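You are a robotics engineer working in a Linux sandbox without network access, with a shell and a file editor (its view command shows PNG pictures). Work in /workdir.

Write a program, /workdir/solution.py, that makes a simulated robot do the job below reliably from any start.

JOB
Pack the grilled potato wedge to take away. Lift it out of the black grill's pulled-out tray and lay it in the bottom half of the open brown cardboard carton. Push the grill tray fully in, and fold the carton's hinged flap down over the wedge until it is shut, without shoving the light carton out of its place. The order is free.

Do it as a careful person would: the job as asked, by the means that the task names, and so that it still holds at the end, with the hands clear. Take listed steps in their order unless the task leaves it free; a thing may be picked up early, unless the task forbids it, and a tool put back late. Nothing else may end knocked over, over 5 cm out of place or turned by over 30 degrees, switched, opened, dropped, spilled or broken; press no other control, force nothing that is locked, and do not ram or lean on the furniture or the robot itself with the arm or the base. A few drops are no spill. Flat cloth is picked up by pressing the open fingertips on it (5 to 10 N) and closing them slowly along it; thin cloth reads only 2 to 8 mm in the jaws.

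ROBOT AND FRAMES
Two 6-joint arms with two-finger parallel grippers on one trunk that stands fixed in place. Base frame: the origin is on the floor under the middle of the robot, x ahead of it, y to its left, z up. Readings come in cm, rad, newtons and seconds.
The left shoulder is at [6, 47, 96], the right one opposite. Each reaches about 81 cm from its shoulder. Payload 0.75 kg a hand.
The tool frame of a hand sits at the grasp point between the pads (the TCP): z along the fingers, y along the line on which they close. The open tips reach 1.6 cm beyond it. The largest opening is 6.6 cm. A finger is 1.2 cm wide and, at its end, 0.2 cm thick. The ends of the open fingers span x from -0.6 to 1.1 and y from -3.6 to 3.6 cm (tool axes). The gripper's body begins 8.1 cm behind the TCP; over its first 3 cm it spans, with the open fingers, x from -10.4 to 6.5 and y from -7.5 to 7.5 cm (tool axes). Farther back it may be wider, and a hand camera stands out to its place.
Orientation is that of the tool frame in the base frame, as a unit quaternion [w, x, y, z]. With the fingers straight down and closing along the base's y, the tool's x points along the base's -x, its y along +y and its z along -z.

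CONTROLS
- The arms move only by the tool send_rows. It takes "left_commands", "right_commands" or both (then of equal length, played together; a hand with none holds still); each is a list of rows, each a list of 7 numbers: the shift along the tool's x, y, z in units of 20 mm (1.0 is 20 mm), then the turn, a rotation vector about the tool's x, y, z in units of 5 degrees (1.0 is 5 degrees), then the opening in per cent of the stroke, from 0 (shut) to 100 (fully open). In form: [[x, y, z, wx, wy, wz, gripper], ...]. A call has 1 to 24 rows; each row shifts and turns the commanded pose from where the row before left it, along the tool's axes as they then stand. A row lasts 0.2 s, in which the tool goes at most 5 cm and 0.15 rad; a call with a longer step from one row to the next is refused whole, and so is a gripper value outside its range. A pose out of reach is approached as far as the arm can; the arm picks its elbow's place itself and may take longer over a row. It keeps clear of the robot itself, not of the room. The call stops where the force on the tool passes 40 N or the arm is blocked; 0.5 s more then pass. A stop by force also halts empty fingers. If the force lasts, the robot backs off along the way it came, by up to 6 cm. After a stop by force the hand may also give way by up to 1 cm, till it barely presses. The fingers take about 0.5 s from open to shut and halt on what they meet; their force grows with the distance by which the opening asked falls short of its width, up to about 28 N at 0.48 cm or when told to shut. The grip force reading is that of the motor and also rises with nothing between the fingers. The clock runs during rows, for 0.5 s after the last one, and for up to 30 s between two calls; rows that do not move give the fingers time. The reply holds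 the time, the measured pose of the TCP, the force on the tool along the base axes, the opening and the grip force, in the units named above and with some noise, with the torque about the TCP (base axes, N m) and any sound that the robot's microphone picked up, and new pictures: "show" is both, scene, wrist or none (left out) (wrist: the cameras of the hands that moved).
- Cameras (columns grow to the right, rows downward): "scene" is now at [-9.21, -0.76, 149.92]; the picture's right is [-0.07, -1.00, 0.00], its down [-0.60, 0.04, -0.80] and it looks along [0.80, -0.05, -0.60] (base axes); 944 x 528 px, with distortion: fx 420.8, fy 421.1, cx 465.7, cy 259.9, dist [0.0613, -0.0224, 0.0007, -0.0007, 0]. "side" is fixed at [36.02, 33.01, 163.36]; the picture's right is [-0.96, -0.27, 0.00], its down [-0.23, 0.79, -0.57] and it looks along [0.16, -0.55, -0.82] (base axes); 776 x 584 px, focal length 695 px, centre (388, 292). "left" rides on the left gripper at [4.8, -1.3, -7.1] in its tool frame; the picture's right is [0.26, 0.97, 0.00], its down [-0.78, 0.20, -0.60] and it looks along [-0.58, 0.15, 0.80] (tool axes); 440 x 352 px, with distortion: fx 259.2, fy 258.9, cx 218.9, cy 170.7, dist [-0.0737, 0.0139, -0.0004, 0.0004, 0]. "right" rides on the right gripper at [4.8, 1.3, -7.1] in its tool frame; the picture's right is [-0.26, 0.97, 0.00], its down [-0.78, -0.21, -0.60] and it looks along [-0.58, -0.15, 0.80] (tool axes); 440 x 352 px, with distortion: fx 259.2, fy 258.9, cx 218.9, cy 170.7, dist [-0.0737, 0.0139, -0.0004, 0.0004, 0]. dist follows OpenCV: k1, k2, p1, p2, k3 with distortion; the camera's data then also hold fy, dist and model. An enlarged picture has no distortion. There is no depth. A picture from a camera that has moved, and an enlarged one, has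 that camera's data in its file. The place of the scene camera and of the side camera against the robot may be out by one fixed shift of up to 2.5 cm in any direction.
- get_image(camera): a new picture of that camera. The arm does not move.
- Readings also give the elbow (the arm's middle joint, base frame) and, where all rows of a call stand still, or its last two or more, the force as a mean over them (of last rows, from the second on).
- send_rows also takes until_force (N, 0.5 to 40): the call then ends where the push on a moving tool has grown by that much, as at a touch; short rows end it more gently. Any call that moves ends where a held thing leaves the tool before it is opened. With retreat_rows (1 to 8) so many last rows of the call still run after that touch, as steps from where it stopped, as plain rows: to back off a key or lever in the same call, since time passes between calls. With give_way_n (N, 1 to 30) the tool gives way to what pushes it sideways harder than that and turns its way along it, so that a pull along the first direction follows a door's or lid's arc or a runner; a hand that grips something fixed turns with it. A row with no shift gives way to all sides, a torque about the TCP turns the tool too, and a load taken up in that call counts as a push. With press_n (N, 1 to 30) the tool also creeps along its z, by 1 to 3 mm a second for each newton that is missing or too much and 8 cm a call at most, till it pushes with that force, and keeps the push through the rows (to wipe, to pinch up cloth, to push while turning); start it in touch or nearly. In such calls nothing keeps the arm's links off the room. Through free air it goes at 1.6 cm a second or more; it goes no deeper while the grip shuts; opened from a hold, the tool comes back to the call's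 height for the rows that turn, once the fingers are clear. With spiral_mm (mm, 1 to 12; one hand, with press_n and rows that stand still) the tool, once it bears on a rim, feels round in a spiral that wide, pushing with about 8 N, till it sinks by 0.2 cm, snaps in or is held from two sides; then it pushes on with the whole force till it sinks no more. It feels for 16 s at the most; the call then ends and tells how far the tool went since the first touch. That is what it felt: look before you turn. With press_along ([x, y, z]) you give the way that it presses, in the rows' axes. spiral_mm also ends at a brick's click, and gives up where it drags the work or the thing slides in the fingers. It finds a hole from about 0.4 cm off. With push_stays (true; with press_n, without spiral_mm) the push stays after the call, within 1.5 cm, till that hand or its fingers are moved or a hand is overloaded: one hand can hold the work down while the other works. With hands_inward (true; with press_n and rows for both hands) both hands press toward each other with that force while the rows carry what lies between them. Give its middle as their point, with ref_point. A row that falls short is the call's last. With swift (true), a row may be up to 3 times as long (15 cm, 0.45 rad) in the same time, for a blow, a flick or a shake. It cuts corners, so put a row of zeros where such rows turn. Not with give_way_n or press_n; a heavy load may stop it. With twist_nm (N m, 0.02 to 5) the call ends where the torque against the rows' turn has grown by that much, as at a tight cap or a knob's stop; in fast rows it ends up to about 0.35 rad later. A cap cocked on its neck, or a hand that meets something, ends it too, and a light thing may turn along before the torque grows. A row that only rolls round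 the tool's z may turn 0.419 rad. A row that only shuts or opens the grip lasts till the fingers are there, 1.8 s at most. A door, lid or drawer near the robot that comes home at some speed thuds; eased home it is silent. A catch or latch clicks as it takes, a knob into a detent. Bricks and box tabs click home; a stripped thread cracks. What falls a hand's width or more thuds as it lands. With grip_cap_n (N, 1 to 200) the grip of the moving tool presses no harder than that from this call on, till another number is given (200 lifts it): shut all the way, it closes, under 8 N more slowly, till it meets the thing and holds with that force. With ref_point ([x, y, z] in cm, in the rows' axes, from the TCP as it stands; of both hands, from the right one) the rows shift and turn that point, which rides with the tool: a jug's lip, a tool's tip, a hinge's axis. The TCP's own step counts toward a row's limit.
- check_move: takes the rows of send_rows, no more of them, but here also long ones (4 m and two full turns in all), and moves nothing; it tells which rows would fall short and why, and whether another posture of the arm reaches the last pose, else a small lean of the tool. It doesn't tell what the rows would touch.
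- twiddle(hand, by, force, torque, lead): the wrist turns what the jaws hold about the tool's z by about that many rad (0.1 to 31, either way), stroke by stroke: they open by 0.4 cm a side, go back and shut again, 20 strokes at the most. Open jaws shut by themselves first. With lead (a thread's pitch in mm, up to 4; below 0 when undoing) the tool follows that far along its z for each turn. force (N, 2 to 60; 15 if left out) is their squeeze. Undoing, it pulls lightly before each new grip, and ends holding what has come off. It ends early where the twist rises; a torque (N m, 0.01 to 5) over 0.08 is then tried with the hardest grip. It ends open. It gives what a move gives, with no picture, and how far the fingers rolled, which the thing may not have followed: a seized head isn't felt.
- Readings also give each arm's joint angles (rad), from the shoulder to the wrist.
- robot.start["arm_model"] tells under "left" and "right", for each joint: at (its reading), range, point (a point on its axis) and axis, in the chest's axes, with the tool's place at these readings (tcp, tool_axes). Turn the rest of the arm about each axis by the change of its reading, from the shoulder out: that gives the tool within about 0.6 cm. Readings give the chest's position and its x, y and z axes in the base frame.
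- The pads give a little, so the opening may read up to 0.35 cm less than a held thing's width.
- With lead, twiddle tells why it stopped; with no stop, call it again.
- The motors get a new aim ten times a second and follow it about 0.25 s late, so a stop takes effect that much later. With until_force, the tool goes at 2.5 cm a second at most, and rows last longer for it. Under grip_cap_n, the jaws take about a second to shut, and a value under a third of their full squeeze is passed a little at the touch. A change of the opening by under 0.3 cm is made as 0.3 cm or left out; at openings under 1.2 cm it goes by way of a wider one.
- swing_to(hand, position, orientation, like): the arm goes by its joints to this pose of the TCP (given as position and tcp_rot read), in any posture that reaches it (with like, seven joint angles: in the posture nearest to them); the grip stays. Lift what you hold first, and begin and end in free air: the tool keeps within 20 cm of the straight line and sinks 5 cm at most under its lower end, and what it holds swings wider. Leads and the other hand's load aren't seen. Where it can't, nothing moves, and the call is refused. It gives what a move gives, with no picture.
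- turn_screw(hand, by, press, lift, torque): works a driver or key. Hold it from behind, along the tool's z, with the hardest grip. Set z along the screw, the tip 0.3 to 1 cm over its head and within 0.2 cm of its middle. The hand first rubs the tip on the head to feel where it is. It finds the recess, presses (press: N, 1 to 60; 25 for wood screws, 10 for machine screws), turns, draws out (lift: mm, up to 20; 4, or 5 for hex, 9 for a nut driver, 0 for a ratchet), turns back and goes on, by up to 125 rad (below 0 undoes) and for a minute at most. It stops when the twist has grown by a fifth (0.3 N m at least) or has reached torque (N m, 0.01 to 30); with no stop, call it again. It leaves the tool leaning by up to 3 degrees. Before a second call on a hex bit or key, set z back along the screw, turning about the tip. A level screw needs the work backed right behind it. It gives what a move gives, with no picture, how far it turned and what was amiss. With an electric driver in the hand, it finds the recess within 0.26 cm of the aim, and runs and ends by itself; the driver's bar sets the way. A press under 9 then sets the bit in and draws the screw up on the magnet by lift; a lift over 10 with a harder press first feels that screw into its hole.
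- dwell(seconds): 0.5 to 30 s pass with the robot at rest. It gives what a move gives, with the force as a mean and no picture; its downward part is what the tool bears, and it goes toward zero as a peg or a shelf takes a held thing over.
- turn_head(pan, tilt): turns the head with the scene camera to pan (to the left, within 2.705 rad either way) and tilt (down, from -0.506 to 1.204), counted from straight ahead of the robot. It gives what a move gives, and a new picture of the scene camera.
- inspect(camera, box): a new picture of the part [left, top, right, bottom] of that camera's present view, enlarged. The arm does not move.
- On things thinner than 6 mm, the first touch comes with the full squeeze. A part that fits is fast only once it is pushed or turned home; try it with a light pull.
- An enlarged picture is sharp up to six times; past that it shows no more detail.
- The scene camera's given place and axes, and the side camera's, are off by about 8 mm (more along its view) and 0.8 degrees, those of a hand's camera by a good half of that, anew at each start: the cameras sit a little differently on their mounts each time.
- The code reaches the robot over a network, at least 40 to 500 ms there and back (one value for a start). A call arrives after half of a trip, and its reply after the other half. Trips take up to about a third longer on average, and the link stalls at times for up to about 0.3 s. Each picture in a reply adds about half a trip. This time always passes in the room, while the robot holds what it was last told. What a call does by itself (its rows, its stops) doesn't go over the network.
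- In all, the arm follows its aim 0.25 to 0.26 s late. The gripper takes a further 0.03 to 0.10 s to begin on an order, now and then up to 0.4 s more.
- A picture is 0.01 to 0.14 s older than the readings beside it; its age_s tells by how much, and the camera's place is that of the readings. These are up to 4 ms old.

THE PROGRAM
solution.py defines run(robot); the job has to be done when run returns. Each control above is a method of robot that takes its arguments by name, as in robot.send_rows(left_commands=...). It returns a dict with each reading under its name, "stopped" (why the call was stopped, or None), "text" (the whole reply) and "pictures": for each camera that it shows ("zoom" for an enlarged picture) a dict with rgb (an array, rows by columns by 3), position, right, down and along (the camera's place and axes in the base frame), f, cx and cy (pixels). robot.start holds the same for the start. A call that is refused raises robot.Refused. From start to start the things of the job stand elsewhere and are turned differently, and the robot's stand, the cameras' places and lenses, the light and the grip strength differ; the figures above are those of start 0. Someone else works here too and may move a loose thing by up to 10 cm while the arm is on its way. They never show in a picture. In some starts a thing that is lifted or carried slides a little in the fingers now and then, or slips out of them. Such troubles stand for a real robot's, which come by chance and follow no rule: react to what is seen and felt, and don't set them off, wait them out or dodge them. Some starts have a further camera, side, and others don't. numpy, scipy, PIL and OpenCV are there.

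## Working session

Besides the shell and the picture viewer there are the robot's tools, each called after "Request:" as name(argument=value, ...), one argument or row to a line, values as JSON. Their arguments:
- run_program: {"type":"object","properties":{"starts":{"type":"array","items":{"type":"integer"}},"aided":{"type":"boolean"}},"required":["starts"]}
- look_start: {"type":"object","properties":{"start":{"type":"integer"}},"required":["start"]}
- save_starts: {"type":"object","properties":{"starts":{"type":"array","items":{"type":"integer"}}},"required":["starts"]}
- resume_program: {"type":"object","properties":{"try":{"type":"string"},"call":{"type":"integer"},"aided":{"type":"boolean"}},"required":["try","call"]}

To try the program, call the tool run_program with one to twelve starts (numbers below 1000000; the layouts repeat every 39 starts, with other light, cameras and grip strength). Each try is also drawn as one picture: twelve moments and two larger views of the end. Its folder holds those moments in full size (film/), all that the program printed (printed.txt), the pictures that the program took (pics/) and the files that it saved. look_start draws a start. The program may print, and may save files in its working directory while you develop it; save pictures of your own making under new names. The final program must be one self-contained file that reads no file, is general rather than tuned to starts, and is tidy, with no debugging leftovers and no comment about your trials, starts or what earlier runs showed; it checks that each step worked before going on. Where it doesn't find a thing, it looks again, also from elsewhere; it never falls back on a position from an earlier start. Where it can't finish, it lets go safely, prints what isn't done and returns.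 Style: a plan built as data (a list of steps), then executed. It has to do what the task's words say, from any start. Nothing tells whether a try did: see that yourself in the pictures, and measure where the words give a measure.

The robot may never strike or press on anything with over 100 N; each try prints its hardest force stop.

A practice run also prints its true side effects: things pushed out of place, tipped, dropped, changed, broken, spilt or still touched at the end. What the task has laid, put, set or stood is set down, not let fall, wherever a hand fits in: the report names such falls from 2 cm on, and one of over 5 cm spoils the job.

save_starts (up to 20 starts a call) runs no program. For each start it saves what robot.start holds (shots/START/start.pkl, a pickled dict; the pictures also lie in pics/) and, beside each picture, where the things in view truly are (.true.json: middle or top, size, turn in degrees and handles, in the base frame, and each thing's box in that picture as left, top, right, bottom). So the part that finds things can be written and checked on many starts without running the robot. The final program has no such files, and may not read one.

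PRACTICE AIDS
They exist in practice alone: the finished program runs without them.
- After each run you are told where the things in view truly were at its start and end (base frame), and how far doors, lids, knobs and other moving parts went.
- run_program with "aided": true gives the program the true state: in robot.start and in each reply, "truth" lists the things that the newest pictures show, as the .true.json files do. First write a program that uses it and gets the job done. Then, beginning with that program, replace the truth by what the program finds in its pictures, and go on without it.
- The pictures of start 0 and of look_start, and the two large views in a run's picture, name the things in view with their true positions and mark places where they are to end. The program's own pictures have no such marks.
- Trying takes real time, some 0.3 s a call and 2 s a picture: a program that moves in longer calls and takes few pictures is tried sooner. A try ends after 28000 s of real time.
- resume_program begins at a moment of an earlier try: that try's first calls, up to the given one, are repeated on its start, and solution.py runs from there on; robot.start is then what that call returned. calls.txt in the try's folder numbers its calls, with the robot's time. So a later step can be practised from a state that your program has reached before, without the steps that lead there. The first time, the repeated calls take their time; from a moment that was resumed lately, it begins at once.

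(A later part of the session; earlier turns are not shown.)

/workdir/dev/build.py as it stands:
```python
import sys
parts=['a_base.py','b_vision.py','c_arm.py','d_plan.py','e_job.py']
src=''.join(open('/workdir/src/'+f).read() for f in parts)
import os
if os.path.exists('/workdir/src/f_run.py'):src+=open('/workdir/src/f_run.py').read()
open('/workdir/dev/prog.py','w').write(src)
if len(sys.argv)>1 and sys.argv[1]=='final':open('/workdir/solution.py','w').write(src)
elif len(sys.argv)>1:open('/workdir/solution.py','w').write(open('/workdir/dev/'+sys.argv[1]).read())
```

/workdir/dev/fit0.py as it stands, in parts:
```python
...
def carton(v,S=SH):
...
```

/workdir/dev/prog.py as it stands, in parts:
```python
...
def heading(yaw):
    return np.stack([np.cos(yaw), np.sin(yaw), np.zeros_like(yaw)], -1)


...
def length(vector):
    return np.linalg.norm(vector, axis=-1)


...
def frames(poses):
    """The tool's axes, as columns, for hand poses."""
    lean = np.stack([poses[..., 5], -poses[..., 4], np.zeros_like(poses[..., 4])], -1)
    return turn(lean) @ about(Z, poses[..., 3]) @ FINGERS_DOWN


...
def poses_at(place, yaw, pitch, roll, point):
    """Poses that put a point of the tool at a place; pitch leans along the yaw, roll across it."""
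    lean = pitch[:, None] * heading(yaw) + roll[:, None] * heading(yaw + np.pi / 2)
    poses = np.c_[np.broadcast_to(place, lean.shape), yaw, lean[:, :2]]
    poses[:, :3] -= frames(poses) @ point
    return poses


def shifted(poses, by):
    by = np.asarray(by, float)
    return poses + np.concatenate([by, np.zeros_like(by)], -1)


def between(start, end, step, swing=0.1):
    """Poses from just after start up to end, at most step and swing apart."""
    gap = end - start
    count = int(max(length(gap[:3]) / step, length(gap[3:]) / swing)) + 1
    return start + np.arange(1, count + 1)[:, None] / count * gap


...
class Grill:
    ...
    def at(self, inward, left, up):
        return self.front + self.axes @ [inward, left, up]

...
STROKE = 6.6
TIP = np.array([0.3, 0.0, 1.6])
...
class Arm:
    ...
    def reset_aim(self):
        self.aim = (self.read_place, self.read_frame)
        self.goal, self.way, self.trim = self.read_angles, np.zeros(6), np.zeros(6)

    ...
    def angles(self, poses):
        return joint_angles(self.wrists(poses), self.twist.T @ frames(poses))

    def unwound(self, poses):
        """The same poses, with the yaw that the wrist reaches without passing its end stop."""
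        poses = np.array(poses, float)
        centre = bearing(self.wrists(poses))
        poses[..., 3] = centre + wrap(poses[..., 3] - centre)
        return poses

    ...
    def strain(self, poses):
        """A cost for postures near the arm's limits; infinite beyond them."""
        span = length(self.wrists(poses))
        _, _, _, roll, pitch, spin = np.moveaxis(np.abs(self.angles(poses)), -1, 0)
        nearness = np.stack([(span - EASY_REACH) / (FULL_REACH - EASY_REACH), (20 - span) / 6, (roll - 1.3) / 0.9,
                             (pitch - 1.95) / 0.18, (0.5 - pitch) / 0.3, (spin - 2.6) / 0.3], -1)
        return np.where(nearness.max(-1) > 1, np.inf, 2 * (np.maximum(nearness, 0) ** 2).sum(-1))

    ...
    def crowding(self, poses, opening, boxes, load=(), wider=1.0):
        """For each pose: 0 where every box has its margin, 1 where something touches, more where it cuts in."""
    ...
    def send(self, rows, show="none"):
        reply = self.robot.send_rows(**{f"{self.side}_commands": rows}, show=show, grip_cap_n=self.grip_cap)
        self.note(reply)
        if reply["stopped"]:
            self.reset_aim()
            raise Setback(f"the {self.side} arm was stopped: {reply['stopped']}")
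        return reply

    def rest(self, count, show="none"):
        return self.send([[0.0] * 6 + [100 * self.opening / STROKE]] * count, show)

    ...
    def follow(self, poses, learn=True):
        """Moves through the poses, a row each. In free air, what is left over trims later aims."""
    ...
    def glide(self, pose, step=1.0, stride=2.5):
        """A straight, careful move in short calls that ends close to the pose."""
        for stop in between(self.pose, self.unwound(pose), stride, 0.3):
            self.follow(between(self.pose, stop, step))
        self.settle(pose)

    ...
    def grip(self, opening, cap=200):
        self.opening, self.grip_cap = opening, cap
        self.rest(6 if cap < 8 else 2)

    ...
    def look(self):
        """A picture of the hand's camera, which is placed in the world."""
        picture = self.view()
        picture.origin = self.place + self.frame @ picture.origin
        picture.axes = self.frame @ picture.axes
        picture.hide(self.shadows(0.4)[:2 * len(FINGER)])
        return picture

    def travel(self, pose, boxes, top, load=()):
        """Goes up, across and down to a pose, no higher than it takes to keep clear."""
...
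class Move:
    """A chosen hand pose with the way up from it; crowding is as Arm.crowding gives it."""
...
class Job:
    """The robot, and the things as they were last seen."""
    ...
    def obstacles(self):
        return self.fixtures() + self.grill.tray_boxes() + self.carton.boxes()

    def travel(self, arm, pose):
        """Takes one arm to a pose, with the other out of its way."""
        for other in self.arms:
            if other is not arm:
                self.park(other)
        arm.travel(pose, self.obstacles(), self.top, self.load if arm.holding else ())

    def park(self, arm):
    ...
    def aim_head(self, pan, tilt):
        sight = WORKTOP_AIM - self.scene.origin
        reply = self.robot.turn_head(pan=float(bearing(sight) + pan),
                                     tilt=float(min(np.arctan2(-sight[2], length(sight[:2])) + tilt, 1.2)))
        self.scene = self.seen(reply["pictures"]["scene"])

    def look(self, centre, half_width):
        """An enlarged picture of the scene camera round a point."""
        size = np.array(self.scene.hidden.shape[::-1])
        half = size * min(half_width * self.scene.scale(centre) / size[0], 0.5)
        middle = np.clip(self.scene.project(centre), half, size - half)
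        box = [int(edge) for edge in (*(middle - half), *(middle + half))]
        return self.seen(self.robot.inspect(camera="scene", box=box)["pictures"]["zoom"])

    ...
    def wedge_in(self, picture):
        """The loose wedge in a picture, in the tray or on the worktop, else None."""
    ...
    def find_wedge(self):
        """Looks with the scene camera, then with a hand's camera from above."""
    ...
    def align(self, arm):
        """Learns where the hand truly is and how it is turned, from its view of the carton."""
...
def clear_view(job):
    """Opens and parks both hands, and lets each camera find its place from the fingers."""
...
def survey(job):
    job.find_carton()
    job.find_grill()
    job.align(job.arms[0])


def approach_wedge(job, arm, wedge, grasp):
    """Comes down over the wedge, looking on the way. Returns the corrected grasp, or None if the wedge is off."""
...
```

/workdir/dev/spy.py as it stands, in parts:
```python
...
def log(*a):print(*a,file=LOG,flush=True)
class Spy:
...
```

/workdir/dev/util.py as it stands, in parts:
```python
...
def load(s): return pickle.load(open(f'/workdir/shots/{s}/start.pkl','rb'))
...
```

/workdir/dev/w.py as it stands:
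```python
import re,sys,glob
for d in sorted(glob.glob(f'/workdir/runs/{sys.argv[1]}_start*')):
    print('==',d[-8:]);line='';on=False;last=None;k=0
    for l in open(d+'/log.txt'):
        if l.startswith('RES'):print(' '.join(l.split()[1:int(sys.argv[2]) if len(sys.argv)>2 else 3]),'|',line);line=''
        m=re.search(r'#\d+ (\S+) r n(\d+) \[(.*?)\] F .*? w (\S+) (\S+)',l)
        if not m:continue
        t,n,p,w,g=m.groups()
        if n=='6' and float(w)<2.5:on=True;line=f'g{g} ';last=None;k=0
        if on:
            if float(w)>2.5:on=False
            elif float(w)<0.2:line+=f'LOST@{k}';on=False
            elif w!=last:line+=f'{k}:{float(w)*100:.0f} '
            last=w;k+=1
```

Request:
run_program(
  starts=[5,3,13,8],
  aided=true,
)

```text
start 5: the program ran to its end; ended at 535 s after 505 calls; force stops 0; side effects: none; picture: runs/012_start5/film.png
truly, at the start (base frame, cm): potato wedge middle [43.3, -39.1, 82.7], turned 0.0 degrees; burger box top [33.9, -6.5, 80.2], turned 24.0 degrees; grill tray middle [40.2, -35.2, 82.2], slid to 17.0 (shut 0.0, open 19.0); burger box lid middle [29.3, 3.8, 89.0], turned to 110.2 degrees (shut 0.0, open 165.0); mince toast middle [43.0, 77.0, 97.8], turned -20.0 degrees; glass plate middle [43.0, 77.0, 96.7], turned -90.0 degrees; baking tray middle [53.5, 77.5, 96.2], turned 0.0 degrees; party grill middle [61.5, -34.0, 84.6], turned -86.0 degrees; tongs middle [62.1, 77.9, 97.5], turned -20.0 degrees; white cheese piece middle [38.0, 20.0, 81.5], turned -90.0 degrees; food box middle [62.8, 78.5, 98.9], turned 0.0 degrees; burger box middle [33.9, -6.5, 81.8], turned 24.0 degrees; olive tongs middle [66.6, 20.4, 90.7], turned -85.0 degrees; tongs arm middle [64.1, 79.6, 97.4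], turned to -0.0 degrees (shut 0.0, open 15.0)
truly, at the end (base frame, cm): potato wedge middle [41.7, -42.1, 82.7], turned -5.0 degrees; burger box top [33.9, -6.5, 80.2], turned 24.0 degrees; grill tray middle [41.4, -35.1, 82.2], slid to 15.81 (shut 0.0, open 19.0); burger box lid middle [29.3, 3.8, 89.0], turned to 110.2 degrees (shut 0.0, open 165.0); party grill middle [61.5, -34.0, 84.6], turned -86.0 degrees; grill cord middle [55.2, -38.6, 58.5]; burger box middle [33.9, -6.5, 81.8], turned 24.0 degrees; white cheese piece middle [38.0, 20.0, 81.5], turned -90.0 degrees; baking tray middle [53.5, 77.5, 96.2], turned 0.0 degrees; grill plug middle [31.6, -15.5, 59.3], turned -151.0 degrees; waffle iron lid middle [63.2, -3.5, 86.5], turned to -0.0 degrees (shut 0.0, open 84.0)
truly, parts that move: grill tray slides from 0 (shut) to 190 (open) mm: 170 at the start, 158 to 170 on the way, 158.1 at the end; burger box lid turns from 0 (shut) to 165 (open) degrees: 110.2 at the start, 110.2 to 110.2 on the way, 110.2 at the end; tongs arm turns from 0 (shut) to 15 (open) degrees: -0 at the start, -0 to -0 on the way, -0 at the end; waffle iron lid turns from 0 (shut) to 84 (open) degrees: -0 at the start, -0 to -0 on the way, -0 at the end

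start 3: the program ran to its end; ended at 588 s after 461 calls; force stops 0; side effects: none; picture: runs/012_start3/film.png
truly, at the start (base frame, cm): potato wedge middle [35.9, -35.5, 82.7], turned 27.0 degrees; burger box top [31.7, 5.8, 80.2], turned 14.0 degrees; grill tray middle [35.2, -35.2, 82.2], slid to 17.0 (shut 0.0, open 19.0); burger box lid middle [29.1, 16.8, 89.0], turned to 110.2 degrees (shut 0.0, open 165.0); burger box middle [31.7, 5.8, 81.8], turned 14.0 degrees; party grill middle [56.5, -34.0, 84.6], turned -86.0 degrees; pail lid middle [60.8, 13.4, 95.9], turned -90.0 degrees; waffle iron lid middle [58.2, -3.5, 86.5], turned to -0.0 degrees (shut 0.0, open 84.0); olive tongs arm middle [59.7, 18.5, 88.8], turned to -0.0 degrees (shut 0.0, open 7.0); waffle iron middle [57.8, -3.5, 83.0], turned -90.0 degrees; olive tongs middle [61.6, 20.4, 90.7], turned -85.0 degrees; olives pail middle [61.0, 16.8, 87.5], turned -28.0 degrees
truly, at the end (base frame, cm): potato wedge middle [32.2, -42.3, 82.6], turned -4.0 degrees; burger box top [31.7, 5.8, 80.2], turned 14.0 degrees; grill tray middle [36.6, -35.1, 82.2], slid to 15.6 (shut 0.0, open 19.0); burger box lid middle [29.1, 16.8, 89.0], turned to 110.2 degrees (shut 0.0, open 165.0); party grill middle [56.5, -34.0, 84.6], turned -86.0 degrees; mince toast middle [38.0, 77.0, 97.8], turned -20.0 degrees; glass plate middle [38.0, 77.0, 96.7], turned -90.0 degrees; baking tray middle [48.5, 77.5, 96.2], turned 0.0 degrees; roast peppers jar middle [57.2, 74.0, 136.6], turned -20.0 degrees; olive tongs middle [61.6, 20.4, 90.7], turned -85.0 degrees; tongs middle [57.2, 77.9, 97.5], turned -20.0 degrees; olive tongs arm middle [59.7, 18.5, 88.8], turned to -0.0 degrees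 (shut 0.0, open 7.0)
truly, parts that move: grill tray slides from 0 (shut) to 190 (open) mm: 170 at the start, 154.5 to 170 on the way, 156 at the end; burger box lid turns from 0 (shut) to 165 (open) degrees: 110.2 at the start, 110.2 to 110.2 on the way, 110.2 at the end; waffle iron lid turns from 0 (shut) to 84 (open) degrees: -0 at the start, -0 to -0 on the way, -0 at the end; olive tongs arm turns from 0 (shut) to 7 (open) degrees: -0 at the start, -0 to -0 on the way, -0 at the end

start 13: the program ran to its end; ended at 557 s after 436 calls; force stops 0; side effects: none; picture: runs/012_start13/film.png
truly, at the start (base frame, cm): potato wedge middle [34.5, -42.0, 82.7], turned 54.0 degrees; burger box top [31.9, -10.7, 80.2], turned -41.0 degrees; grill tray middle [35.2, -40.2, 82.2], slid to 17.0 (shut 0.0, open 19.0); burger box lid middle [39.2, -2.1, 89.0], turned to 110.2 degrees (shut 0.0, open 165.0); mince toast middle [38.0, 72.0, 97.8], turned -20.0 degrees; glass plate middle [38.0, 72.0, 96.7], turned -90.0 degrees; baking tray middle [48.5, 72.5, 96.2], turned 0.0 degrees; party grill middle [56.5, -39.0, 84.6], turned -86.0 degrees; tongs middle [57.2, 72.9, 97.5], turned -20.0 degrees; food box middle [57.8, 73.5, 98.9], turned 0.0 degrees; tongs arm middle [59.2, 74.5, 97.4], turned to -0.0 degrees (shut 0.0, open 15.0); burger box middle [31.9, -10.7, 81.8], turned -41.0 degrees; olive tongs middle [61.6, 15.4, 90.7], turned -85.0 degrees; white cheese piece middle [33.0, 15.0, 81.5], turned -90.0 degrees; pail handle middle [27.4, 71.5, 75.2], turned to -0.0 degrees (shut 0.0, open 234.0); olive tongs arm middle [59.7, 13.5, 88.8], turned to -0.0 degrees (shut 0.0, open 7.0)
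truly, at the end (base frame, cm): potato wedge middle [34.8, -41.8, 82.7], turned 68.0 degrees; burger box top [31.9, -10.7, 80.2], turned -41.0 degrees; grill tray middle [37.9, -40.0, 82.2], slid to 14.34 (shut 0.0, open 19.0); burger box lid middle [39.2, -2.1, 89.0], turned to 110.2 degrees (shut 0.0, open 165.0); party grill middle [56.5, -39.0, 84.6], turned -86.0 degrees; burger box middle [31.9, -10.7, 81.8], turned -41.0 degrees; baking tray middle [48.5, 72.5, 96.2], turned 0.0 degrees; roast peppers jar middle [57.2, 69.0, 136.6], turned -20.0 degrees; tongs middle [57.2, 72.9, 97.5], turned -20.0 degrees; food box middle [57.8, 73.5, 98.9], turned 0.0 degrees; tongs arm middle [59.2, 74.5, 97.4], turned to -0.0 degrees (shut 0.0, open 15.0); waffle iron lid middle [58.2, -8.5, 86.5], turned to -0.0 degrees (shut 0.0, open 84.0); white cheese piece middle [33.0, 15.0, 81.5], turned -90.0 degrees
truly, parts that move: grill tray slides from 0 (shut) to 190 (open) mm: 170 at the start, 143.3 to 170 on the way, 143.4 at the end; burger box lid turns from 0 (shut) to 165 (open) degrees: 110.2 at the start, 110.2 to 110.2 on the way, 110.2 at the end; tongs arm turns from 0 (shut) to 15 (open) degrees: -0 at the start, -0 to -0 on the way, -0 at the end; pail handle turns from 0 (shut) to 234 (open) degrees: -0 at the start, -0 to -0 on the way, -0 at the end; olive tongs arm turns from 0 (shut) to 7 (open) degrees: -0 at the start, -0 to -0 on the way, -0 at the end; grill switch turns from -26 (shut) to 26 (open) degrees: -26 at the start, -26 to -26 on the way, -26 at the end; waffle iron lid turns from 0 (shut) to 84 (open) degrees: -0 at the start, -0 to -0 on the way, -0 at the end

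start 8: the program ran to its end; ended at 45 s after 35 calls; force stops 1, the hardest at 41 N; side effects: grill is still touched; picture: runs/012_start8/film.png
truly, at the start (base frame, cm): potato wedge middle [44.5, -28.0, 82.7], turned -23.0 degrees; burger box top [36.1, -2.8, 80.2], turned -6.0 degrees; grill tray middle [40.2, -35.2, 82.2], slid to 17.0 (shut 0.0, open 19.0); burger box lid middle [37.3, 8.4, 89.0], turned to 110.2 degrees (shut 0.0, open 165.0); mince toast middle [43.0, 77.0, 97.8], turned -20.0 degrees; glass plate middle [43.0, 77.0, 96.7], turned -90.0 degrees; baking tray middle [53.5, 77.5, 96.2], turned 0.0 degrees; white cheese piece middle [38.0, 20.0, 81.5], turned -90.0 degrees; tongs middle [62.1, 77.9, 97.5], turned -20.0 degrees; olive tongs middle [66.6, 20.4, 90.7], turned -85.0 degrees; food box middle [62.8, 78.5, 98.9], turned 0.0 degrees; olive tongs arm middle [64.7, 18.5, 88.8], turned to -0.0 degrees (shut 0.0, open 7.0); tongs arm middle [64.1, 79.6, 97.4], turned to -0.0 degrees (shut 0.0, open 15.0); pail handle middle [32.4, 76.5, 75.2], turned to -0.0 degrees (shut 0.0, open 234.0); pail lid middle [30.0, 83.0, 81.7], turned 80.0 degrees; pail lid middle [65.8, 13.4, 95.9], turned -90.0 degrees
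truly, at the end (base frame, cm): potato wedge middle [44.5, -28.0, 82.7], turned -23.0 degrees; burger box top [36.1, -2.8, 80.2], turned -6.0 degrees; grill tray middle [40.2, -35.2, 82.2], slid to 17.0 (shut 0.0, open 19.0); burger box lid middle [37.3, 8.4, 89.0], turned to 110.2 degrees (shut 0.0, open 165.0); party grill middle [61.5, -34.0, 84.6], turned -86.0 degrees; burger box middle [36.1, -2.8, 81.8], turned -6.0 degrees; waffle iron lid middle [63.2, -3.5, 86.5], turned to -0.0 degrees (shut 0.0, open 84.0); waffle iron middle [62.8, -3.5, 83.0], turned -90.0 degrees; grill cord middle [55.2, -38.6, 58.5]; grill plug middle [31.6, -15.5, 59.3], turned -116.0 degrees; grill switch middle [67.0, -54.7, 84.5], turned to -26.0 degrees (shut -26.0, open 26.0); mince toast middle [43.0, 77.0, 97.8], turned -20.0 degrees; glass plate middle [43.0, 77.0, 96.7], turned -90.0 degrees; waffle iron cord middle [61.3, -5.5, 56.5]; white cheese piece middle [38.0, 20.0, 81.5], turned -90.0 degrees; waffle iron plug middle [33.8, -1.5, 55.1], turned 115.0 degrees
truly, parts that move: grill tray slides from 0 (shut) to 190 (open) mm: 170 at the start, 170 to 170 on the way, 170 at the end; burger box lid turns from 0 (shut) to 165 (open) degrees: 110.2 at the start, 110.2 to 110.2 on the way, 110.2 at the end; olive tongs arm turns from 0 (shut) to 7 (open) degrees: -0 at the start, -0 to -0 on the way, -0 at the end; tongs arm turns from 0 (shut) to 15 (open) degrees: -0 at the start, -0 to -0 on the way, -0 at the end; pail handle turns from 0 (shut) to 234 (open) degrees: -0 at the start, -0 to -0 on the way, -0 at the end; grill switch turns from -26 (shut) to 26 (open) degrees: -26 at the start, -26 to -26 on the way, -26 at the end; waffle iron lid turns from 0 (shut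) to 84 (open) degrees: -0 at the start, -0 to -0 on the way, -0 at the end
failed .py", line 725, in send
    raise Setback(f"the {self.side} arm was stopped: {reply['stopped']}")
prog.Setback: the right arm was stopped: stopped in row 1 (right hand): the force on the tool passed its limit at 41 N (the readings are from after the stop); the commanded pose is now the measured one
```

```bash
cd /workdir; python3 dev/w.py 012
```

```text
== _start13
still 2 | g3.5 0:146 LOST@1
still 3.2 | g4.3 0:146 1:142 
still 5 | g6.6 0:142 LOST@1
move 2 | g3.5 0:144 1:142 
move 3.2 | g3.6 0:142 LOST@11
move 5 | g5.8 0:142 1:141 LOST@12
move 2 | g4.1 0:147 1:146 LOST@11
move 3.2 | g3.0 0:144 1:142 
move 5 | g6.6 0:142 1:141 
big 2 | g3.4 0:146 
big 3.2 | g3.7 0:144 1:142 LOST@11
big 5 | g5.9 0:142 LOST@4
== 2_start3
still 2 | g3.1 0:144 1:142 
still 3.2 | g3.8 0:144 
still 5 | g6.4 0:139 
move 2 | g3.4 0:144 7:142 
move 3.2 | g3.4 0:144 
move 5 | g5.4 0:139 
move 2 | g3.4 0:144 1:142 LOST@2
move 3.2 | g3.4 0:144 2:142 5:132 LOST@6
move 5 | g6.4 0:144 2:84 LOST@3
big 2 | g2.8 0:146 LOST@13
big 3.2 | g2.9 0:139 LOST@15
big 5 | g2.8 0:163 1:154 7:151 
== 2_start5
still 2 | g3.9 0:145 
still 3.2 | g3.9 0:145 1:147 LOST@2
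still 5 | g7.0 0:141 
move 2 | g4.0 0:143 1:145 5:143 
move 3.2 | g3.5 0:145 
move 5 | g6.4 0:143 4:136 5:132 
move 2 | g3.5 0:143 2:145 LOST@3
move 3.2 | g2.3 0:147 
move 5 | g6.3 0:143 20:121 
big 2 | g4.0 0:143 
big 3.2 | g4.7 0:143 1:145 2:143 
big 5 | g6.5 0:143 9:130 13:125 
== 2_start8
```

```bash
cd /workdir; cat > dev/x2.py <<'E'
import sys,random,json;sys.path.insert(0,'/workdir/dev')
from spy import *
from prog import *
def quiet(f,*a):
    try:f(*a);return True
    except Setback as e:return False
def touch(arm,above):
    start=arm.place;reached=[0]
    for k in range(1,16):
        arm.follow(shifted(above,-Z*k*.2)[None],learn=False);reached.append(start[2]-arm.place[2])
        if k>1 and k*.2-reached[-1]>0.1 and reached[-1]-reached[-2]<0.08:break
    return reached[-1],k*.2-reached[-1]
def relax(arm,down):
    place=arm.read_place-down*Z;frame=arm.read_frame
    shift,swing=place-arm.aim[0],Rotation.from_matrix(arm.aim[1].T@frame).as_rotvec()
    row=[*(arm.aim[1].T@shift/2),*(np.degrees(swing)/5),100*arm.opening/STROKE]
    arm.send([[float(v) for v in row]]);arm.reset_aim();arm.aim=(place,frame)
def run(robot):
    job=prog.Job(Spy(robot));arm=job.arms[0]
    cfg=json.load(open('/workdir/dev/cfg.json'))
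    try:
        prog.clear_view(job);prog.survey(job)
        home=job.grill.at(-11,0,0)
        for c in cfg['trials']*cfg['reps']:
            roll,cap,pitch,shift,skew=c
            w=job.wedge_in(arm.look()) or job.find_wedge()
            job.grill=replace(job.grill,out=TRUTH['grill tray']['now'])
            opts=[]
            for fl in(0,np.pi):
                yaw=w.yaw+fl;sg=np.cos(fl)
                pt=TIP+0.6*np.sign(pitch)*X*(-1)
                pt=TIP+np.array([0.6,0,0])*np.sign(frames(np.array([0,0,0,0,pitch,0.]))[2,0]*-1)*(abs(pitch)>0.01)
                pose=arm.unwound(poses_at(w.foot+Z*1.3*abs(np.sin(roll))+shift*heading(np.array(yaw)),np.array([yaw+skew]),np.array([pitch]),np.array([-sg*roll]),pt))
                opts.append((arm.strain(pose)[0]+12*arm.crowding(pose,2.7,job.obstacles())[0]**2+0.3*abs(arm.angles(pose)[0,5]),fl,pose[0]))
            cost,_,pose=min(opts)
            if cost>8:log('noroom');continue
            g=prog.approach_wedge(job,arm,w,Move(pose,Z,2.7,0,0))
            if g is None:log('no');continue
            above=shifted(g.pose,1.0*Z);arm.glide(above)
            r,over=touch(arm,above);z0=arm.place[2]
            relax(arm,0.08)
            quiet(arm.grip,0,cap)
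            floor=arm.pose;to=(home-w.foot)*[1,1,0];to*=min(1,3/length(to))
            try:
                arm.glide(shifted(floor,1.5*Z));P=shifted(arm.pose,to)
                for k in range(4):
                    for d in(-2*X,2*Y,-2*Y,0*X):arm.follow(between(arm.pose,shifted(P,d),2))
                arm.glide(shifted(floor,0.2*Z+to))
            except Setback as e:pass
            log('RES',*c,TRUTH['potato wedge'].get('tilt'))
            arm.grip(4.0);arm.glide(shifted(floor,9*Z))
    except Exception:log(traceback.format_exc());print('failed',traceback.format_exc()[-300:])
E
cat > dev/w.py <<'E'
import re,sys,glob,collections
R=collections.defaultdict(list)
for d in sorted(sum([glob.glob(f'/workdir/runs/{a}_start*') for a in sys.argv[1:]],[])):
    on=False;ws=[]
    for l in open(d+'/log.txt'):
        if l.startswith('RES'):
            f=l.split()
            lost=ws and ws[-1]<0.2
            R[' '.join(f[1:-1])].append(f'{ws[0]*100:.0f}'+(f'L{len(ws)-1}' if lost else f'>{ws[-1]*100:.0f}' if abs(ws[0]-ws[-1])>0.035 else ''));ws=[]
        m=re.search(r'#\d+ (\S+) r n(\d+) \[(.*?)\] F .*? w (\S+) (\S+)',l)
        if not m:continue
        t,n,p,w,g=m.groups();w=float(w)
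        if n=='6' and w<2.5 and not on:on=True;ws=[]
        if on:
            if w>2.5:on=False
            else:ws.append(w);on=w>0.2
for k,v in R.items():print(k,f'lost {sum("L" in x for x in v)}/{len(v)} |',*v)
E
echo '{"reps":3,"trials":[[0.14,3,0,0,0],[0.14,3,0.2,0,0],[0.14,3,0.45,0,0],[0.05,3,0.2,0,0],[0.05,3,0,0,0],[0.22,3,0.2,0,0],[0.14,3,0,0.9,0],[0.14,1,0,0,0]]}' > dev/cfg.json
python3 dev/build.py x2.py
```

```text
(no output)
```

Request:
run_program(
  starts=[5,3,13],
  aided=true,
)

```text
start 5: the program ran to its end; ended at 779 s after 737 calls; force stops 0; side effects: none; picture: runs/013_start5/film.png
truly, at the start (base frame, cm): potato wedge middle [43.3, -39.1, 82.7], turned 0.0 degrees; burger box top [33.9, -6.5, 80.2], turned 24.0 degrees; grill tray middle [40.2, -35.2, 82.2], slid to 17.0 (shut 0.0, open 19.0); burger box lid middle [29.3, 3.8, 89.0], turned to 110.2 degrees (shut 0.0, open 165.0); mince toast middle [43.0, 77.0, 97.8], turned -20.0 degrees; glass plate middle [43.0, 77.0, 96.7], turned -90.0 degrees; baking tray middle [53.5, 77.5, 96.2], turned 0.0 degrees; party grill middle [61.5, -34.0, 84.6], turned -86.0 degrees; tongs middle [62.1, 77.9, 97.5], turned -20.0 degrees; white cheese piece middle [38.0, 20.0, 81.5], turned -90.0 degrees; food box middle [62.8, 78.5, 98.9], turned 0.0 degrees; burger box middle [33.9, -6.5, 81.8], turned 24.0 degrees; olive tongs middle [66.6, 20.4, 90.7], turned -85.0 degrees; tongs arm middle [64.1, 79.6, 97.4], turned to -0.0 degrees (shut 0.0, open 15.0)
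truly, at the end (base frame, cm): potato wedge middle [37.4, -36.1, 82.7], turned -3.0 degrees; burger box top [33.9, -6.5, 80.2], turned 24.0 degrees; grill tray middle [42.4, -35.1, 82.2], slid to 14.86 (shut 0.0, open 19.0); burger box lid middle [29.3, 3.8, 89.0], turned to 110.2 degrees (shut 0.0, open 165.0); party grill middle [61.5, -34.0, 84.6], turned -86.0 degrees; burger box middle [33.9, -6.5, 81.8], turned 24.0 degrees; grill cord middle [55.2, -38.6, 58.5]; grill plug middle [31.6, -15.5, 59.3], turned -155.0 degrees; white cheese piece middle [38.0, 20.0, 81.5], turned -90.0 degrees; waffle iron lid middle [63.2, -3.5, 86.5], turned to -0.0 degrees (shut 0.0, open 84.0); baking tray middle [53.5, 77.5, 96.2], turned 0.0 degrees; waffle iron middle [62.8, -3.5, 83.0], turned -90.0 degrees
truly, parts that move: grill tray slides from 0 (shut) to 190 (open) mm: 170 at the start, 148.5 to 170 on the way, 148.6 at the end; burger box lid turns from 0 (shut) to 165 (open) degrees: 110.2 at the start, 110.2 to 110.2 on the way, 110.2 at the end; tongs arm turns from 0 (shut) to 15 (open) degrees: -0 at the start, -0 to -0 on the way, -0 at the end; waffle iron lid turns from 0 (shut) to 84 (open) degrees: -0 at the start, -0 to -0 on the way, -0 at the end

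start 3: the program ran to its end; ended at 906 s after 727 calls; force stops 0; side effects: none; picture: runs/013_start3/film.png
truly, at the start (base frame, cm): potato wedge middle [35.9, -35.5, 82.7], turned 27.0 degrees; burger box top [31.7, 5.8, 80.2], turned 14.0 degrees; grill tray middle [35.2, -35.2, 82.2], slid to 17.0 (shut 0.0, open 19.0); burger box lid middle [29.1, 16.8, 89.0], turned to 110.2 degrees (shut 0.0, open 165.0); burger box middle [31.7, 5.8, 81.8], turned 14.0 degrees; party grill middle [56.5, -34.0, 84.6], turned -86.0 degrees; pail lid middle [60.8, 13.4, 95.9], turned -90.0 degrees; waffle iron lid middle [58.2, -3.5, 86.5], turned to -0.0 degrees (shut 0.0, open 84.0); olive tongs arm middle [59.7, 18.5, 88.8], turned to -0.0 degrees (shut 0.0, open 7.0); waffle iron middle [57.8, -3.5, 83.0], turned -90.0 degrees; olive tongs middle [61.6, 20.4, 90.7], turned -85.0 degrees; olives pail middle [61.0, 16.8, 87.5], turned -28.0 degrees
truly, at the end (base frame, cm): potato wedge middle [33.1, -35.2, 82.7], turned -33.0 degrees; burger box top [31.7, 5.8, 80.2], turned 14.0 degrees; grill tray middle [36.7, -35.1, 82.2], slid to 15.58 (shut 0.0, open 19.0); burger box lid middle [29.1, 16.8, 89.0], turned to 110.2 degrees (shut 0.0, open 165.0); party grill middle [56.5, -34.0, 84.6], turned -86.0 degrees; mince toast middle [38.0, 77.0, 97.8], turned -20.0 degrees; glass plate middle [38.0, 77.0, 96.7], turned -90.0 degrees; waffle iron lid middle [58.2, -3.5, 86.5], turned to -0.0 degrees (shut 0.0, open 84.0); baking tray middle [48.5, 77.5, 96.2], turned 0.0 degrees; waffle iron middle [57.8, -3.5, 83.0], turned -90.0 degrees; burger box middle [31.7, 5.8, 81.8], turned 14.0 degrees; roast peppers jar middle [57.2, 74.0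, 136.6], turned -20.0 degrees; olive tongs middle [61.6, 20.4, 90.7], turned -85.0 degrees; tongs middle [57.2, 77.9, 97.5], turned -20.0 degrees
truly, parts that move: grill tray slides from 0 (shut) to 190 (open) mm: 170 at the start, 147.4 to 170 on the way, 155.8 at the end; burger box lid turns from 0 (shut) to 165 (open) degrees: 110.2 at the start, 110.2 to 110.2 on the way, 110.2 at the end; waffle iron lid turns from 0 (shut) to 84 (open) degrees: -0 at the start, -0 to -0 on the way, -0 at the end; olive tongs arm turns from 0 (shut) to 7 (open) degrees: -0 at the start, -0 to -0 on the way, -0 at the end

start 13: the program ran to its end; ended at 691 s after 543 calls; force stops 0; side effects: none; picture: runs/013_start13/film.png
truly, at the start (base frame, cm): potato wedge middle [34.5, -42.0, 82.7], turned 54.0 degrees; burger box top [31.9, -10.7, 80.2], turned -41.0 degrees; grill tray middle [35.2, -40.2, 82.2], slid to 17.0 (shut 0.0, open 19.0); burger box lid middle [39.2, -2.1, 89.0], turned to 110.2 degrees (shut 0.0, open 165.0); mince toast middle [38.0, 72.0, 97.8], turned -20.0 degrees; glass plate middle [38.0, 72.0, 96.7], turned -90.0 degrees; baking tray middle [48.5, 72.5, 96.2], turned 0.0 degrees; party grill middle [56.5, -39.0, 84.6], turned -86.0 degrees; tongs middle [57.2, 72.9, 97.5], turned -20.0 degrees; food box middle [57.8, 73.5, 98.9], turned 0.0 degrees; tongs arm middle [59.2, 74.5, 97.4], turned to -0.0 degrees (shut 0.0, open 15.0); burger box middle [31.9, -10.7, 81.8], turned -41.0 degrees; olive tongs middle [61.6, 15.4, 90.7], turned -85.0 degrees; white cheese piece middle [33.0, 15.0, 81.5], turned -90.0 degrees; pail handle middle [27.4, 71.5, 75.2], turned to -0.0 degrees (shut 0.0, open 234.0);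 olive tongs arm middle [59.7, 13.5, 88.8], turned to -0.0 degrees (shut 0.0, open 7.0)
truly, at the end (base frame, cm): potato wedge middle [35.1, -41.9, 82.7], turned 21.0 degrees; burger box top [31.9, -10.7, 80.2], turned -41.0 degrees; grill tray middle [38.2, -40.0, 82.2], slid to 14.05 (shut 0.0, open 19.0); burger box lid middle [39.2, -2.1, 89.0], turned to 110.2 degrees (shut 0.0, open 165.0); party grill middle [56.5, -39.0, 84.6], turned -86.0 degrees; burger box middle [31.9, -10.7, 81.8], turned -41.0 degrees; baking tray middle [48.5, 72.5, 96.2], turned 0.0 degrees; roast peppers jar middle [57.2, 69.0, 136.6], turned -20.0 degrees; tongs middle [57.2, 72.9, 97.5], turned -20.0 degrees; waffle iron lid middle [58.2, -8.5, 86.5], turned to -0.0 degrees (shut 0.0, open 84.0); food box middle [57.8, 73.5, 98.9], turned 0.0 degrees; waffle iron middle [57.8, -8.5, 83.0], turned -90.0 degrees; tongs arm middle [59.2, 74.5, 97.4], turned to -0.0 degrees (shut 0.0, open 15.0); white cheese piece middle [33.0, 15.0, 81.5], turned -90.0 degrees
truly, parts that move: grill tray slides from 0 (shut) to 190 (open) mm: 170 at the start, 140.5 to 170 on the way, 140.5 at the end; burger box lid turns from 0 (shut) to 165 (open) degrees: 110.2 at the start, 110.2 to 110.2 on the way, 110.2 at the end; tongs arm turns from 0 (shut) to 15 (open) degrees: -0 at the start, -0 to -0 on the way, -0 at the end; pail handle turns from 0 (shut) to 234 (open) degrees: -0 at the start, -0 to -0 on the way, -0 at the end; olive tongs arm turns from 0 (shut) to 7 (open) degrees: -0 at the start, -0 to -0 on the way, -0 at the end; grill switch turns from -26 (shut) to 26 (open) degrees: -26 at the start, -26 to -26 on the way, -26 at the end; waffle iron lid turns from 0 (shut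) to 84 (open) degrees: -0 at the start, -0 to -0 on the way, -0 at the end
```

```bash
cd /workdir; python3 dev/w.py 013
```

```text
0.14 3 0 0 0 lost 5/9 | 146L1 146L2 146L1 139 144 154L1 145L2 150 145
0.14 3 0.2 0 0 lost 4/9 | 146L2 149L1 150L1 149 149 154L2 145 145 145
0.05 3 0.2 0 0 lost 7/8 | 147L1 152L1 158L1 161>156 163L2 158L1 156L12 156L4
0.05 3 0 0 0 lost 9/9 | 158L1 158L1 162L1 158L1 161L1 168L1 158L1 158L1 161L1
0.14 3 0 0.9 0 lost 7/9 | 134L1 134L1 142L1 144L12 149L4 154 147 147L3 150L3
0.14 1 0 0 0 lost 9/9 | 147L1 150L1 154L1 156L1 154L1 156L6 150L3 152L1 154L1
0.22 3 0.2 0 0 lost 3/8 | 141 134>114 137 139L9 142 134L6 134 136L17
```

```bash
cd /workdir; python3 - <<'E'
s=open('dev/x2.py').read()
s=s.replace("roll,cap,pitch,shift,skew=c","roll,cap,pitch,shift,up=c;skew=0")
s=s.replace("relax(arm,0.08)","relax(arm,-up);arm.rest(3);z1=arm.place[2]")
s=s.replace("quiet(arm.grip,0,cap)\n","quiet(arm.grip,0,cap);log('UP',round(z1-z0,2),round(arm.place[2]-z0,2))\n")
s=s.replace("        home=job.grill.at(-11,0,0)\n","""        home=job.grill.at(-11,0,0)
        if cfg.get('cheese'):
            L=job.arms[1];job.align(L);job.robot.turn_head(pan=0.3,tilt=1.0);c=np.array(TRUTH['white cheese piece']['centre']);log('CHEESE',TRUTH['white cheese piece'])
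            job.aim_head(0,0)
            shiftw=job.carton.base-np.array(TRUTH['floor']['top'])+0.2*Z
            pose=np.r_[c+shiftw+Z*0.6,cfg['cyaw'],0,0];job.travel(L,shifted(pose,8*Z));L.look();L.glide(pose);L.grip(0,5);L.glide(shifted(pose,4*Z));P=L.pose
            try:
                for k in range(12):
                    for d in(-2*X,2*Y,-2*Y,0*X):L.follow(between(L.pose,shifted(P,d),2))
                    L.look();t=TRUTH['white cheese piece'];log('CH',np.array(t['centre'])-L.read_place,t.get('tilt'),L.width)
            except Setback as e:log('CH',e)
            L.glide(shifted(pose,.2*Z));L.grip(6.6);L.glide(shifted(pose,8*Z));job.park(L)
""")
open('dev/x2.py','w').write(s)
E
python3 -c "
import json;t=json.load(open('/workdir/shots/5/pics/000_scene.true.json'));print([x for x in (t if isinstance(t,list) else t['things']) if 'chee' in x['name']])" 2>&1 | cut -c1-400; ls shots/5 shots/5/pics | head -20
```

```text
[{'name': 'white cheese piece', 'centre': [38.0, 20.0, 81.5], 'size': [4.5, 4.0, 3.0], 'yaw': -90.0, 'tilt': 0, 'foot_top_z': [80.0, 83.0], 'box': [301, 285, 330, 313]}]
shots/5:
pics
start.pkl

shots/5/pics:
000_left.json
000_left.png
000_left.true.json
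000_right.json
000_right.png
000_right.true.json
000_scene.json
000_scene.png
000_scene.true.json
000_side.json
000_side.png
000_side.true.json
```

```bash
cd /workdir; echo '{"reps":3,"cheese":1,"cyaw":0,"trials":[[0.1,4,0,0,0.05],[0.1,4,0,0,0.2],[0.2,4,0,0,0.05],[0.2,4,0,0,0.15],[0.0,4,0,0,0.2],[0.15,4,0.3,0,0.1]]}' > dev/cfg.json
python3 dev/build.py x2.py
```

```text
(no output)
```

Request:
run_program(
  starts=[5,13],
  aided=true,
)

```text
start 5: the program ran to its end; ended at 790 s after 742 calls; force stops 0; side effects: none; picture: runs/014_start5/film.png
truly, at the start (base frame, cm): potato wedge middle [43.3, -39.1, 82.7], turned 0.0 degrees; burger box top [33.9, -6.5, 80.2], turned 24.0 degrees; grill tray middle [40.2, -35.2, 82.2], slid to 17.0 (shut 0.0, open 19.0); burger box lid middle [29.3, 3.8, 89.0], turned to 110.2 degrees (shut 0.0, open 165.0); mince toast middle [43.0, 77.0, 97.8], turned -20.0 degrees; glass plate middle [43.0, 77.0, 96.7], turned -90.0 degrees; baking tray middle [53.5, 77.5, 96.2], turned 0.0 degrees; party grill middle [61.5, -34.0, 84.6], turned -86.0 degrees; tongs middle [62.1, 77.9, 97.5], turned -20.0 degrees; white cheese piece middle [38.0, 20.0, 81.5], turned -90.0 degrees; food box middle [62.8, 78.5, 98.9], turned 0.0 degrees; burger box middle [33.9, -6.5, 81.8], turned 24.0 degrees; olive tongs middle [66.6, 20.4, 90.7], turned -85.0 degrees; tongs arm middle [64.1, 79.6, 97.4], turned to -0.0 degrees (shut 0.0, open 15.0)
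truly, at the end (base frame, cm): potato wedge middle [38.8, -39.1, 82.7], turned -7.0 degrees; burger box top [33.9, -6.5, 80.2], turned 24.0 degrees; grill tray middle [41.7, -35.1, 82.2], slid to 15.54 (shut 0.0, open 19.0); burger box lid middle [29.3, 3.8, 89.0], turned to 110.2 degrees (shut 0.0, open 165.0); party grill middle [61.5, -34.0, 84.6], turned -86.0 degrees; burger box middle [33.9, -6.5, 81.8], turned 24.0 degrees; grill cord middle [55.2, -38.6, 58.5]; grill plug middle [31.6, -15.5, 59.3], turned -153.0 degrees; waffle iron lid middle [63.2, -3.5, 86.5], turned to -0.0 degrees (shut 0.0, open 84.0); white cheese piece middle [38.0, 19.9, 81.5], turned -88.0 degrees; waffle iron middle [62.8, -3.5, 83.0], turned -90.0 degrees; baking tray middle [53.5, 77.5, 96.2], turned 0.0 degrees
truly, parts that move: grill tray slides from 0 (shut) to 190 (open) mm: 170 at the start, 155.4 to 170.2 on the way, 155.4 at the end; burger box lid turns from 0 (shut) to 165 (open) degrees: 110.2 at the start, 110.2 to 110.2 on the way, 110.2 at the end; tongs arm turns from 0 (shut) to 15 (open) degrees: -0 at the start, -0 to -0 on the way, -0 at the end; waffle iron lid turns from 0 (shut) to 84 (open) degrees: -0 at the start, -0 to -0 on the way, -0 at the end; olive tongs arm turns from 0 (shut) to 7 (open) degrees: -0 at the start, -0 to -0 on the way, -0 at the end; grill switch turns from -26 (shut) to 26 (open) degrees: -26 at the start, -26 to -26 on the way, -26 at the end

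start 13: the program ran to its end; ended at 764 s after 598 calls; force stops 0; side effects: none; picture: runs/014_start13/film.png
truly, at the start (base frame, cm): potato wedge middle [34.5, -42.0, 82.7], turned 54.0 degrees; burger box top [31.9, -10.7, 80.2], turned -41.0 degrees; grill tray middle [35.2, -40.2, 82.2], slid to 17.0 (shut 0.0, open 19.0); burger box lid middle [39.2, -2.1, 89.0], turned to 110.2 degrees (shut 0.0, open 165.0); mince toast middle [38.0, 72.0, 97.8], turned -20.0 degrees; glass plate middle [38.0, 72.0, 96.7], turned -90.0 degrees; baking tray middle [48.5, 72.5, 96.2], turned 0.0 degrees; party grill middle [56.5, -39.0, 84.6], turned -86.0 degrees; tongs middle [57.2, 72.9, 97.5], turned -20.0 degrees; food box middle [57.8, 73.5, 98.9], turned 0.0 degrees; tongs arm middle [59.2, 74.5, 97.4], turned to -0.0 degrees (shut 0.0, open 15.0); burger box middle [31.9, -10.7, 81.8], turned -41.0 degrees; olive tongs middle [61.6, 15.4, 90.7], turned -85.0 degrees; white cheese piece middle [33.0, 15.0, 81.5], turned -90.0 degrees; pail handle middle [27.4, 71.5, 75.2], turned to -0.0 degrees (shut 0.0, open 234.0); olive tongs arm middle [59.7, 13.5, 88.8], turned to -0.0 degrees (shut 0.0, open 7.0)
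truly, at the end (base frame, cm): potato wedge middle [33.6, -39.4, 82.7], turned 50.0 degrees; burger box top [31.9, -10.7, 80.2], turned -41.0 degrees; grill tray middle [37.2, -40.1, 82.2], slid to 14.99 (shut 0.0, open 19.0); burger box lid middle [39.2, -2.1, 89.0], turned to 110.2 degrees (shut 0.0, open 165.0); party grill middle [56.5, -39.0, 84.6], turned -86.0 degrees; burger box middle [31.9, -10.7, 81.8], turned -41.0 degrees; baking tray middle [48.5, 72.5, 96.2], turned 0.0 degrees; waffle iron lid middle [58.2, -8.5, 86.5], turned to -0.0 degrees (shut 0.0, open 84.0); tongs middle [57.2, 72.9, 97.5], turned -20.0 degrees; waffle iron middle [57.8, -8.5, 83.0], turned -90.0 degrees; food box middle [57.8, 73.5, 98.9], turned 0.0 degrees
truly, parts that move: grill tray slides from 0 (shut) to 190 (open) mm: 170 at the start, 149.9 to 170 on the way, 149.9 at the end; burger box lid turns from 0 (shut) to 165 (open) degrees: 110.2 at the start, 110.2 to 110.2 on the way, 110.2 at the end; tongs arm turns from 0 (shut) to 15 (open) degrees: -0 at the start, -0 to -0 on the way, -0 at the end; pail handle turns from 0 (shut) to 234 (open) degrees: -0 at the start, -0 to -0 on the way, -0 at the end; olive tongs arm turns from 0 (shut) to 7 (open) degrees: -0 at the start, -0 to -0 on the way, -0 at the end; grill switch turns from -26 (shut) to 26 (open) degrees: -26 at the start, -26 to -26 on the way, -26 at the end; waffle iron lid turns from 0 (shut) to 84 (open) degrees: -0 at the start, -0 to -0 on the way, -0 at the end
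```

```bash
cd /workdir; python3 dev/w.py 014; grep -ah '^CH ' runs/014*/log.txt | cut -c1-100; grep -ah '^UP' runs/014*/log.txt | tr '\n' ' '
```

```text
0.1 4 0 0 0.05 lost 5/6 | 150L1 150L1 150L1 150 156L1 158L1
0.1 4 0 0 0.2 lost 4/6 | 149L1 150L1 150L1 150L3 150 150>143
0.2 4 0 0 0.05 lost 2/6 | 134L7 134 134 136 136L7 139
0.2 4 0 0 0.15 lost 3/6 | 136 134L15 134 136 136L5 136L1
0.0 4 0 0 0.2 lost 6/6 | 162L1 162L1 162L1 163L1 163L1 161L1
0.15 4 0.3 0 0.1 lost 1/3 | 143 143 143L8
CH [-0.05  0.17 -0.42] 1 4.38
CH [-0.09  0.2  -0.42] 0 4.38
CH [-0.12  0.24 -0.46] 1 4.38
CH [-0.07  0.16 -0.36] 1 4.38
CH [-0.09  0.16 -0.37] 1 4.38
CH [-0.05  0.21 -0.41] 0 4.38
CH [-0.05  0.22 -0.38] 1 4.38
CH [-0.05  0.25 -0.39] 1 4.38
CH [-0.08  0.22 -0.35] 1 4.38
CH [-0.1   0.23 -0.43] 1 4.38
CH [-0.05  0.23 -0.39] 1 4.38
CH [-0.12  0.17 -0.37] 0 4.38
CH [ 0.14  0.56 -1.86] 1 4.42
CH [ 0.21  0.51 -1.93] 0 4.42
CH [ 0.23  0.52 -1.86] 0 4.42
CH [ 0.14  0.51 -1.87] 0 4.42
CH [ 0.26  0.55 -1.91] 0 4.42
CH [ 0.25  0.61 -1.93] 0 4.42
CH [ 0.25  0.59 -1.89] 0 4.42
CH [ 0.24  0.55 -1.91] 0 4.42
CH [ 0.17  0.57 -1.92] 1 4.42
CH [ 0.18  0.5  -2.03] 2 4.4
CH [ 0.16  0.51 -2.01] 2 4.4
CH [ 0.15  0.49 -2.  ] 3 4.4
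UP 0.04 0.05 UP 0.0 0.04 UP 0.02 0.04 UP 0.04 0.04 UP 0.02 0.04 UP 0.04 0.02 UP 0.03 0.04 UP 0.04 0.07 UP 0.04 0.06 UP 0.03 0.05 UP 0.03 0.02 UP 0.03 0.02 UP 0.04 0.05 UP 0.06 0.08 UP 0.03 0.05 UP 0.01 0.0 UP 0.02 0.03 UP 0.0 -0.01 UP 0.01 0.02 UP 0.0 0.0 UP -0.01 0.0 UP -0.01 -0.01 UP 0.0 0.04 UP -0.01 -0.01 UP 0.0 0.0 UP -0.02 -0.01 UP -0.01 0.0 UP 0.02 0.03 UP 0.0 0.02 UP -0.01 -0.04 UP -0.01 -0.01 UP 0.0 0.02 UP -0.01 -0.03 
```

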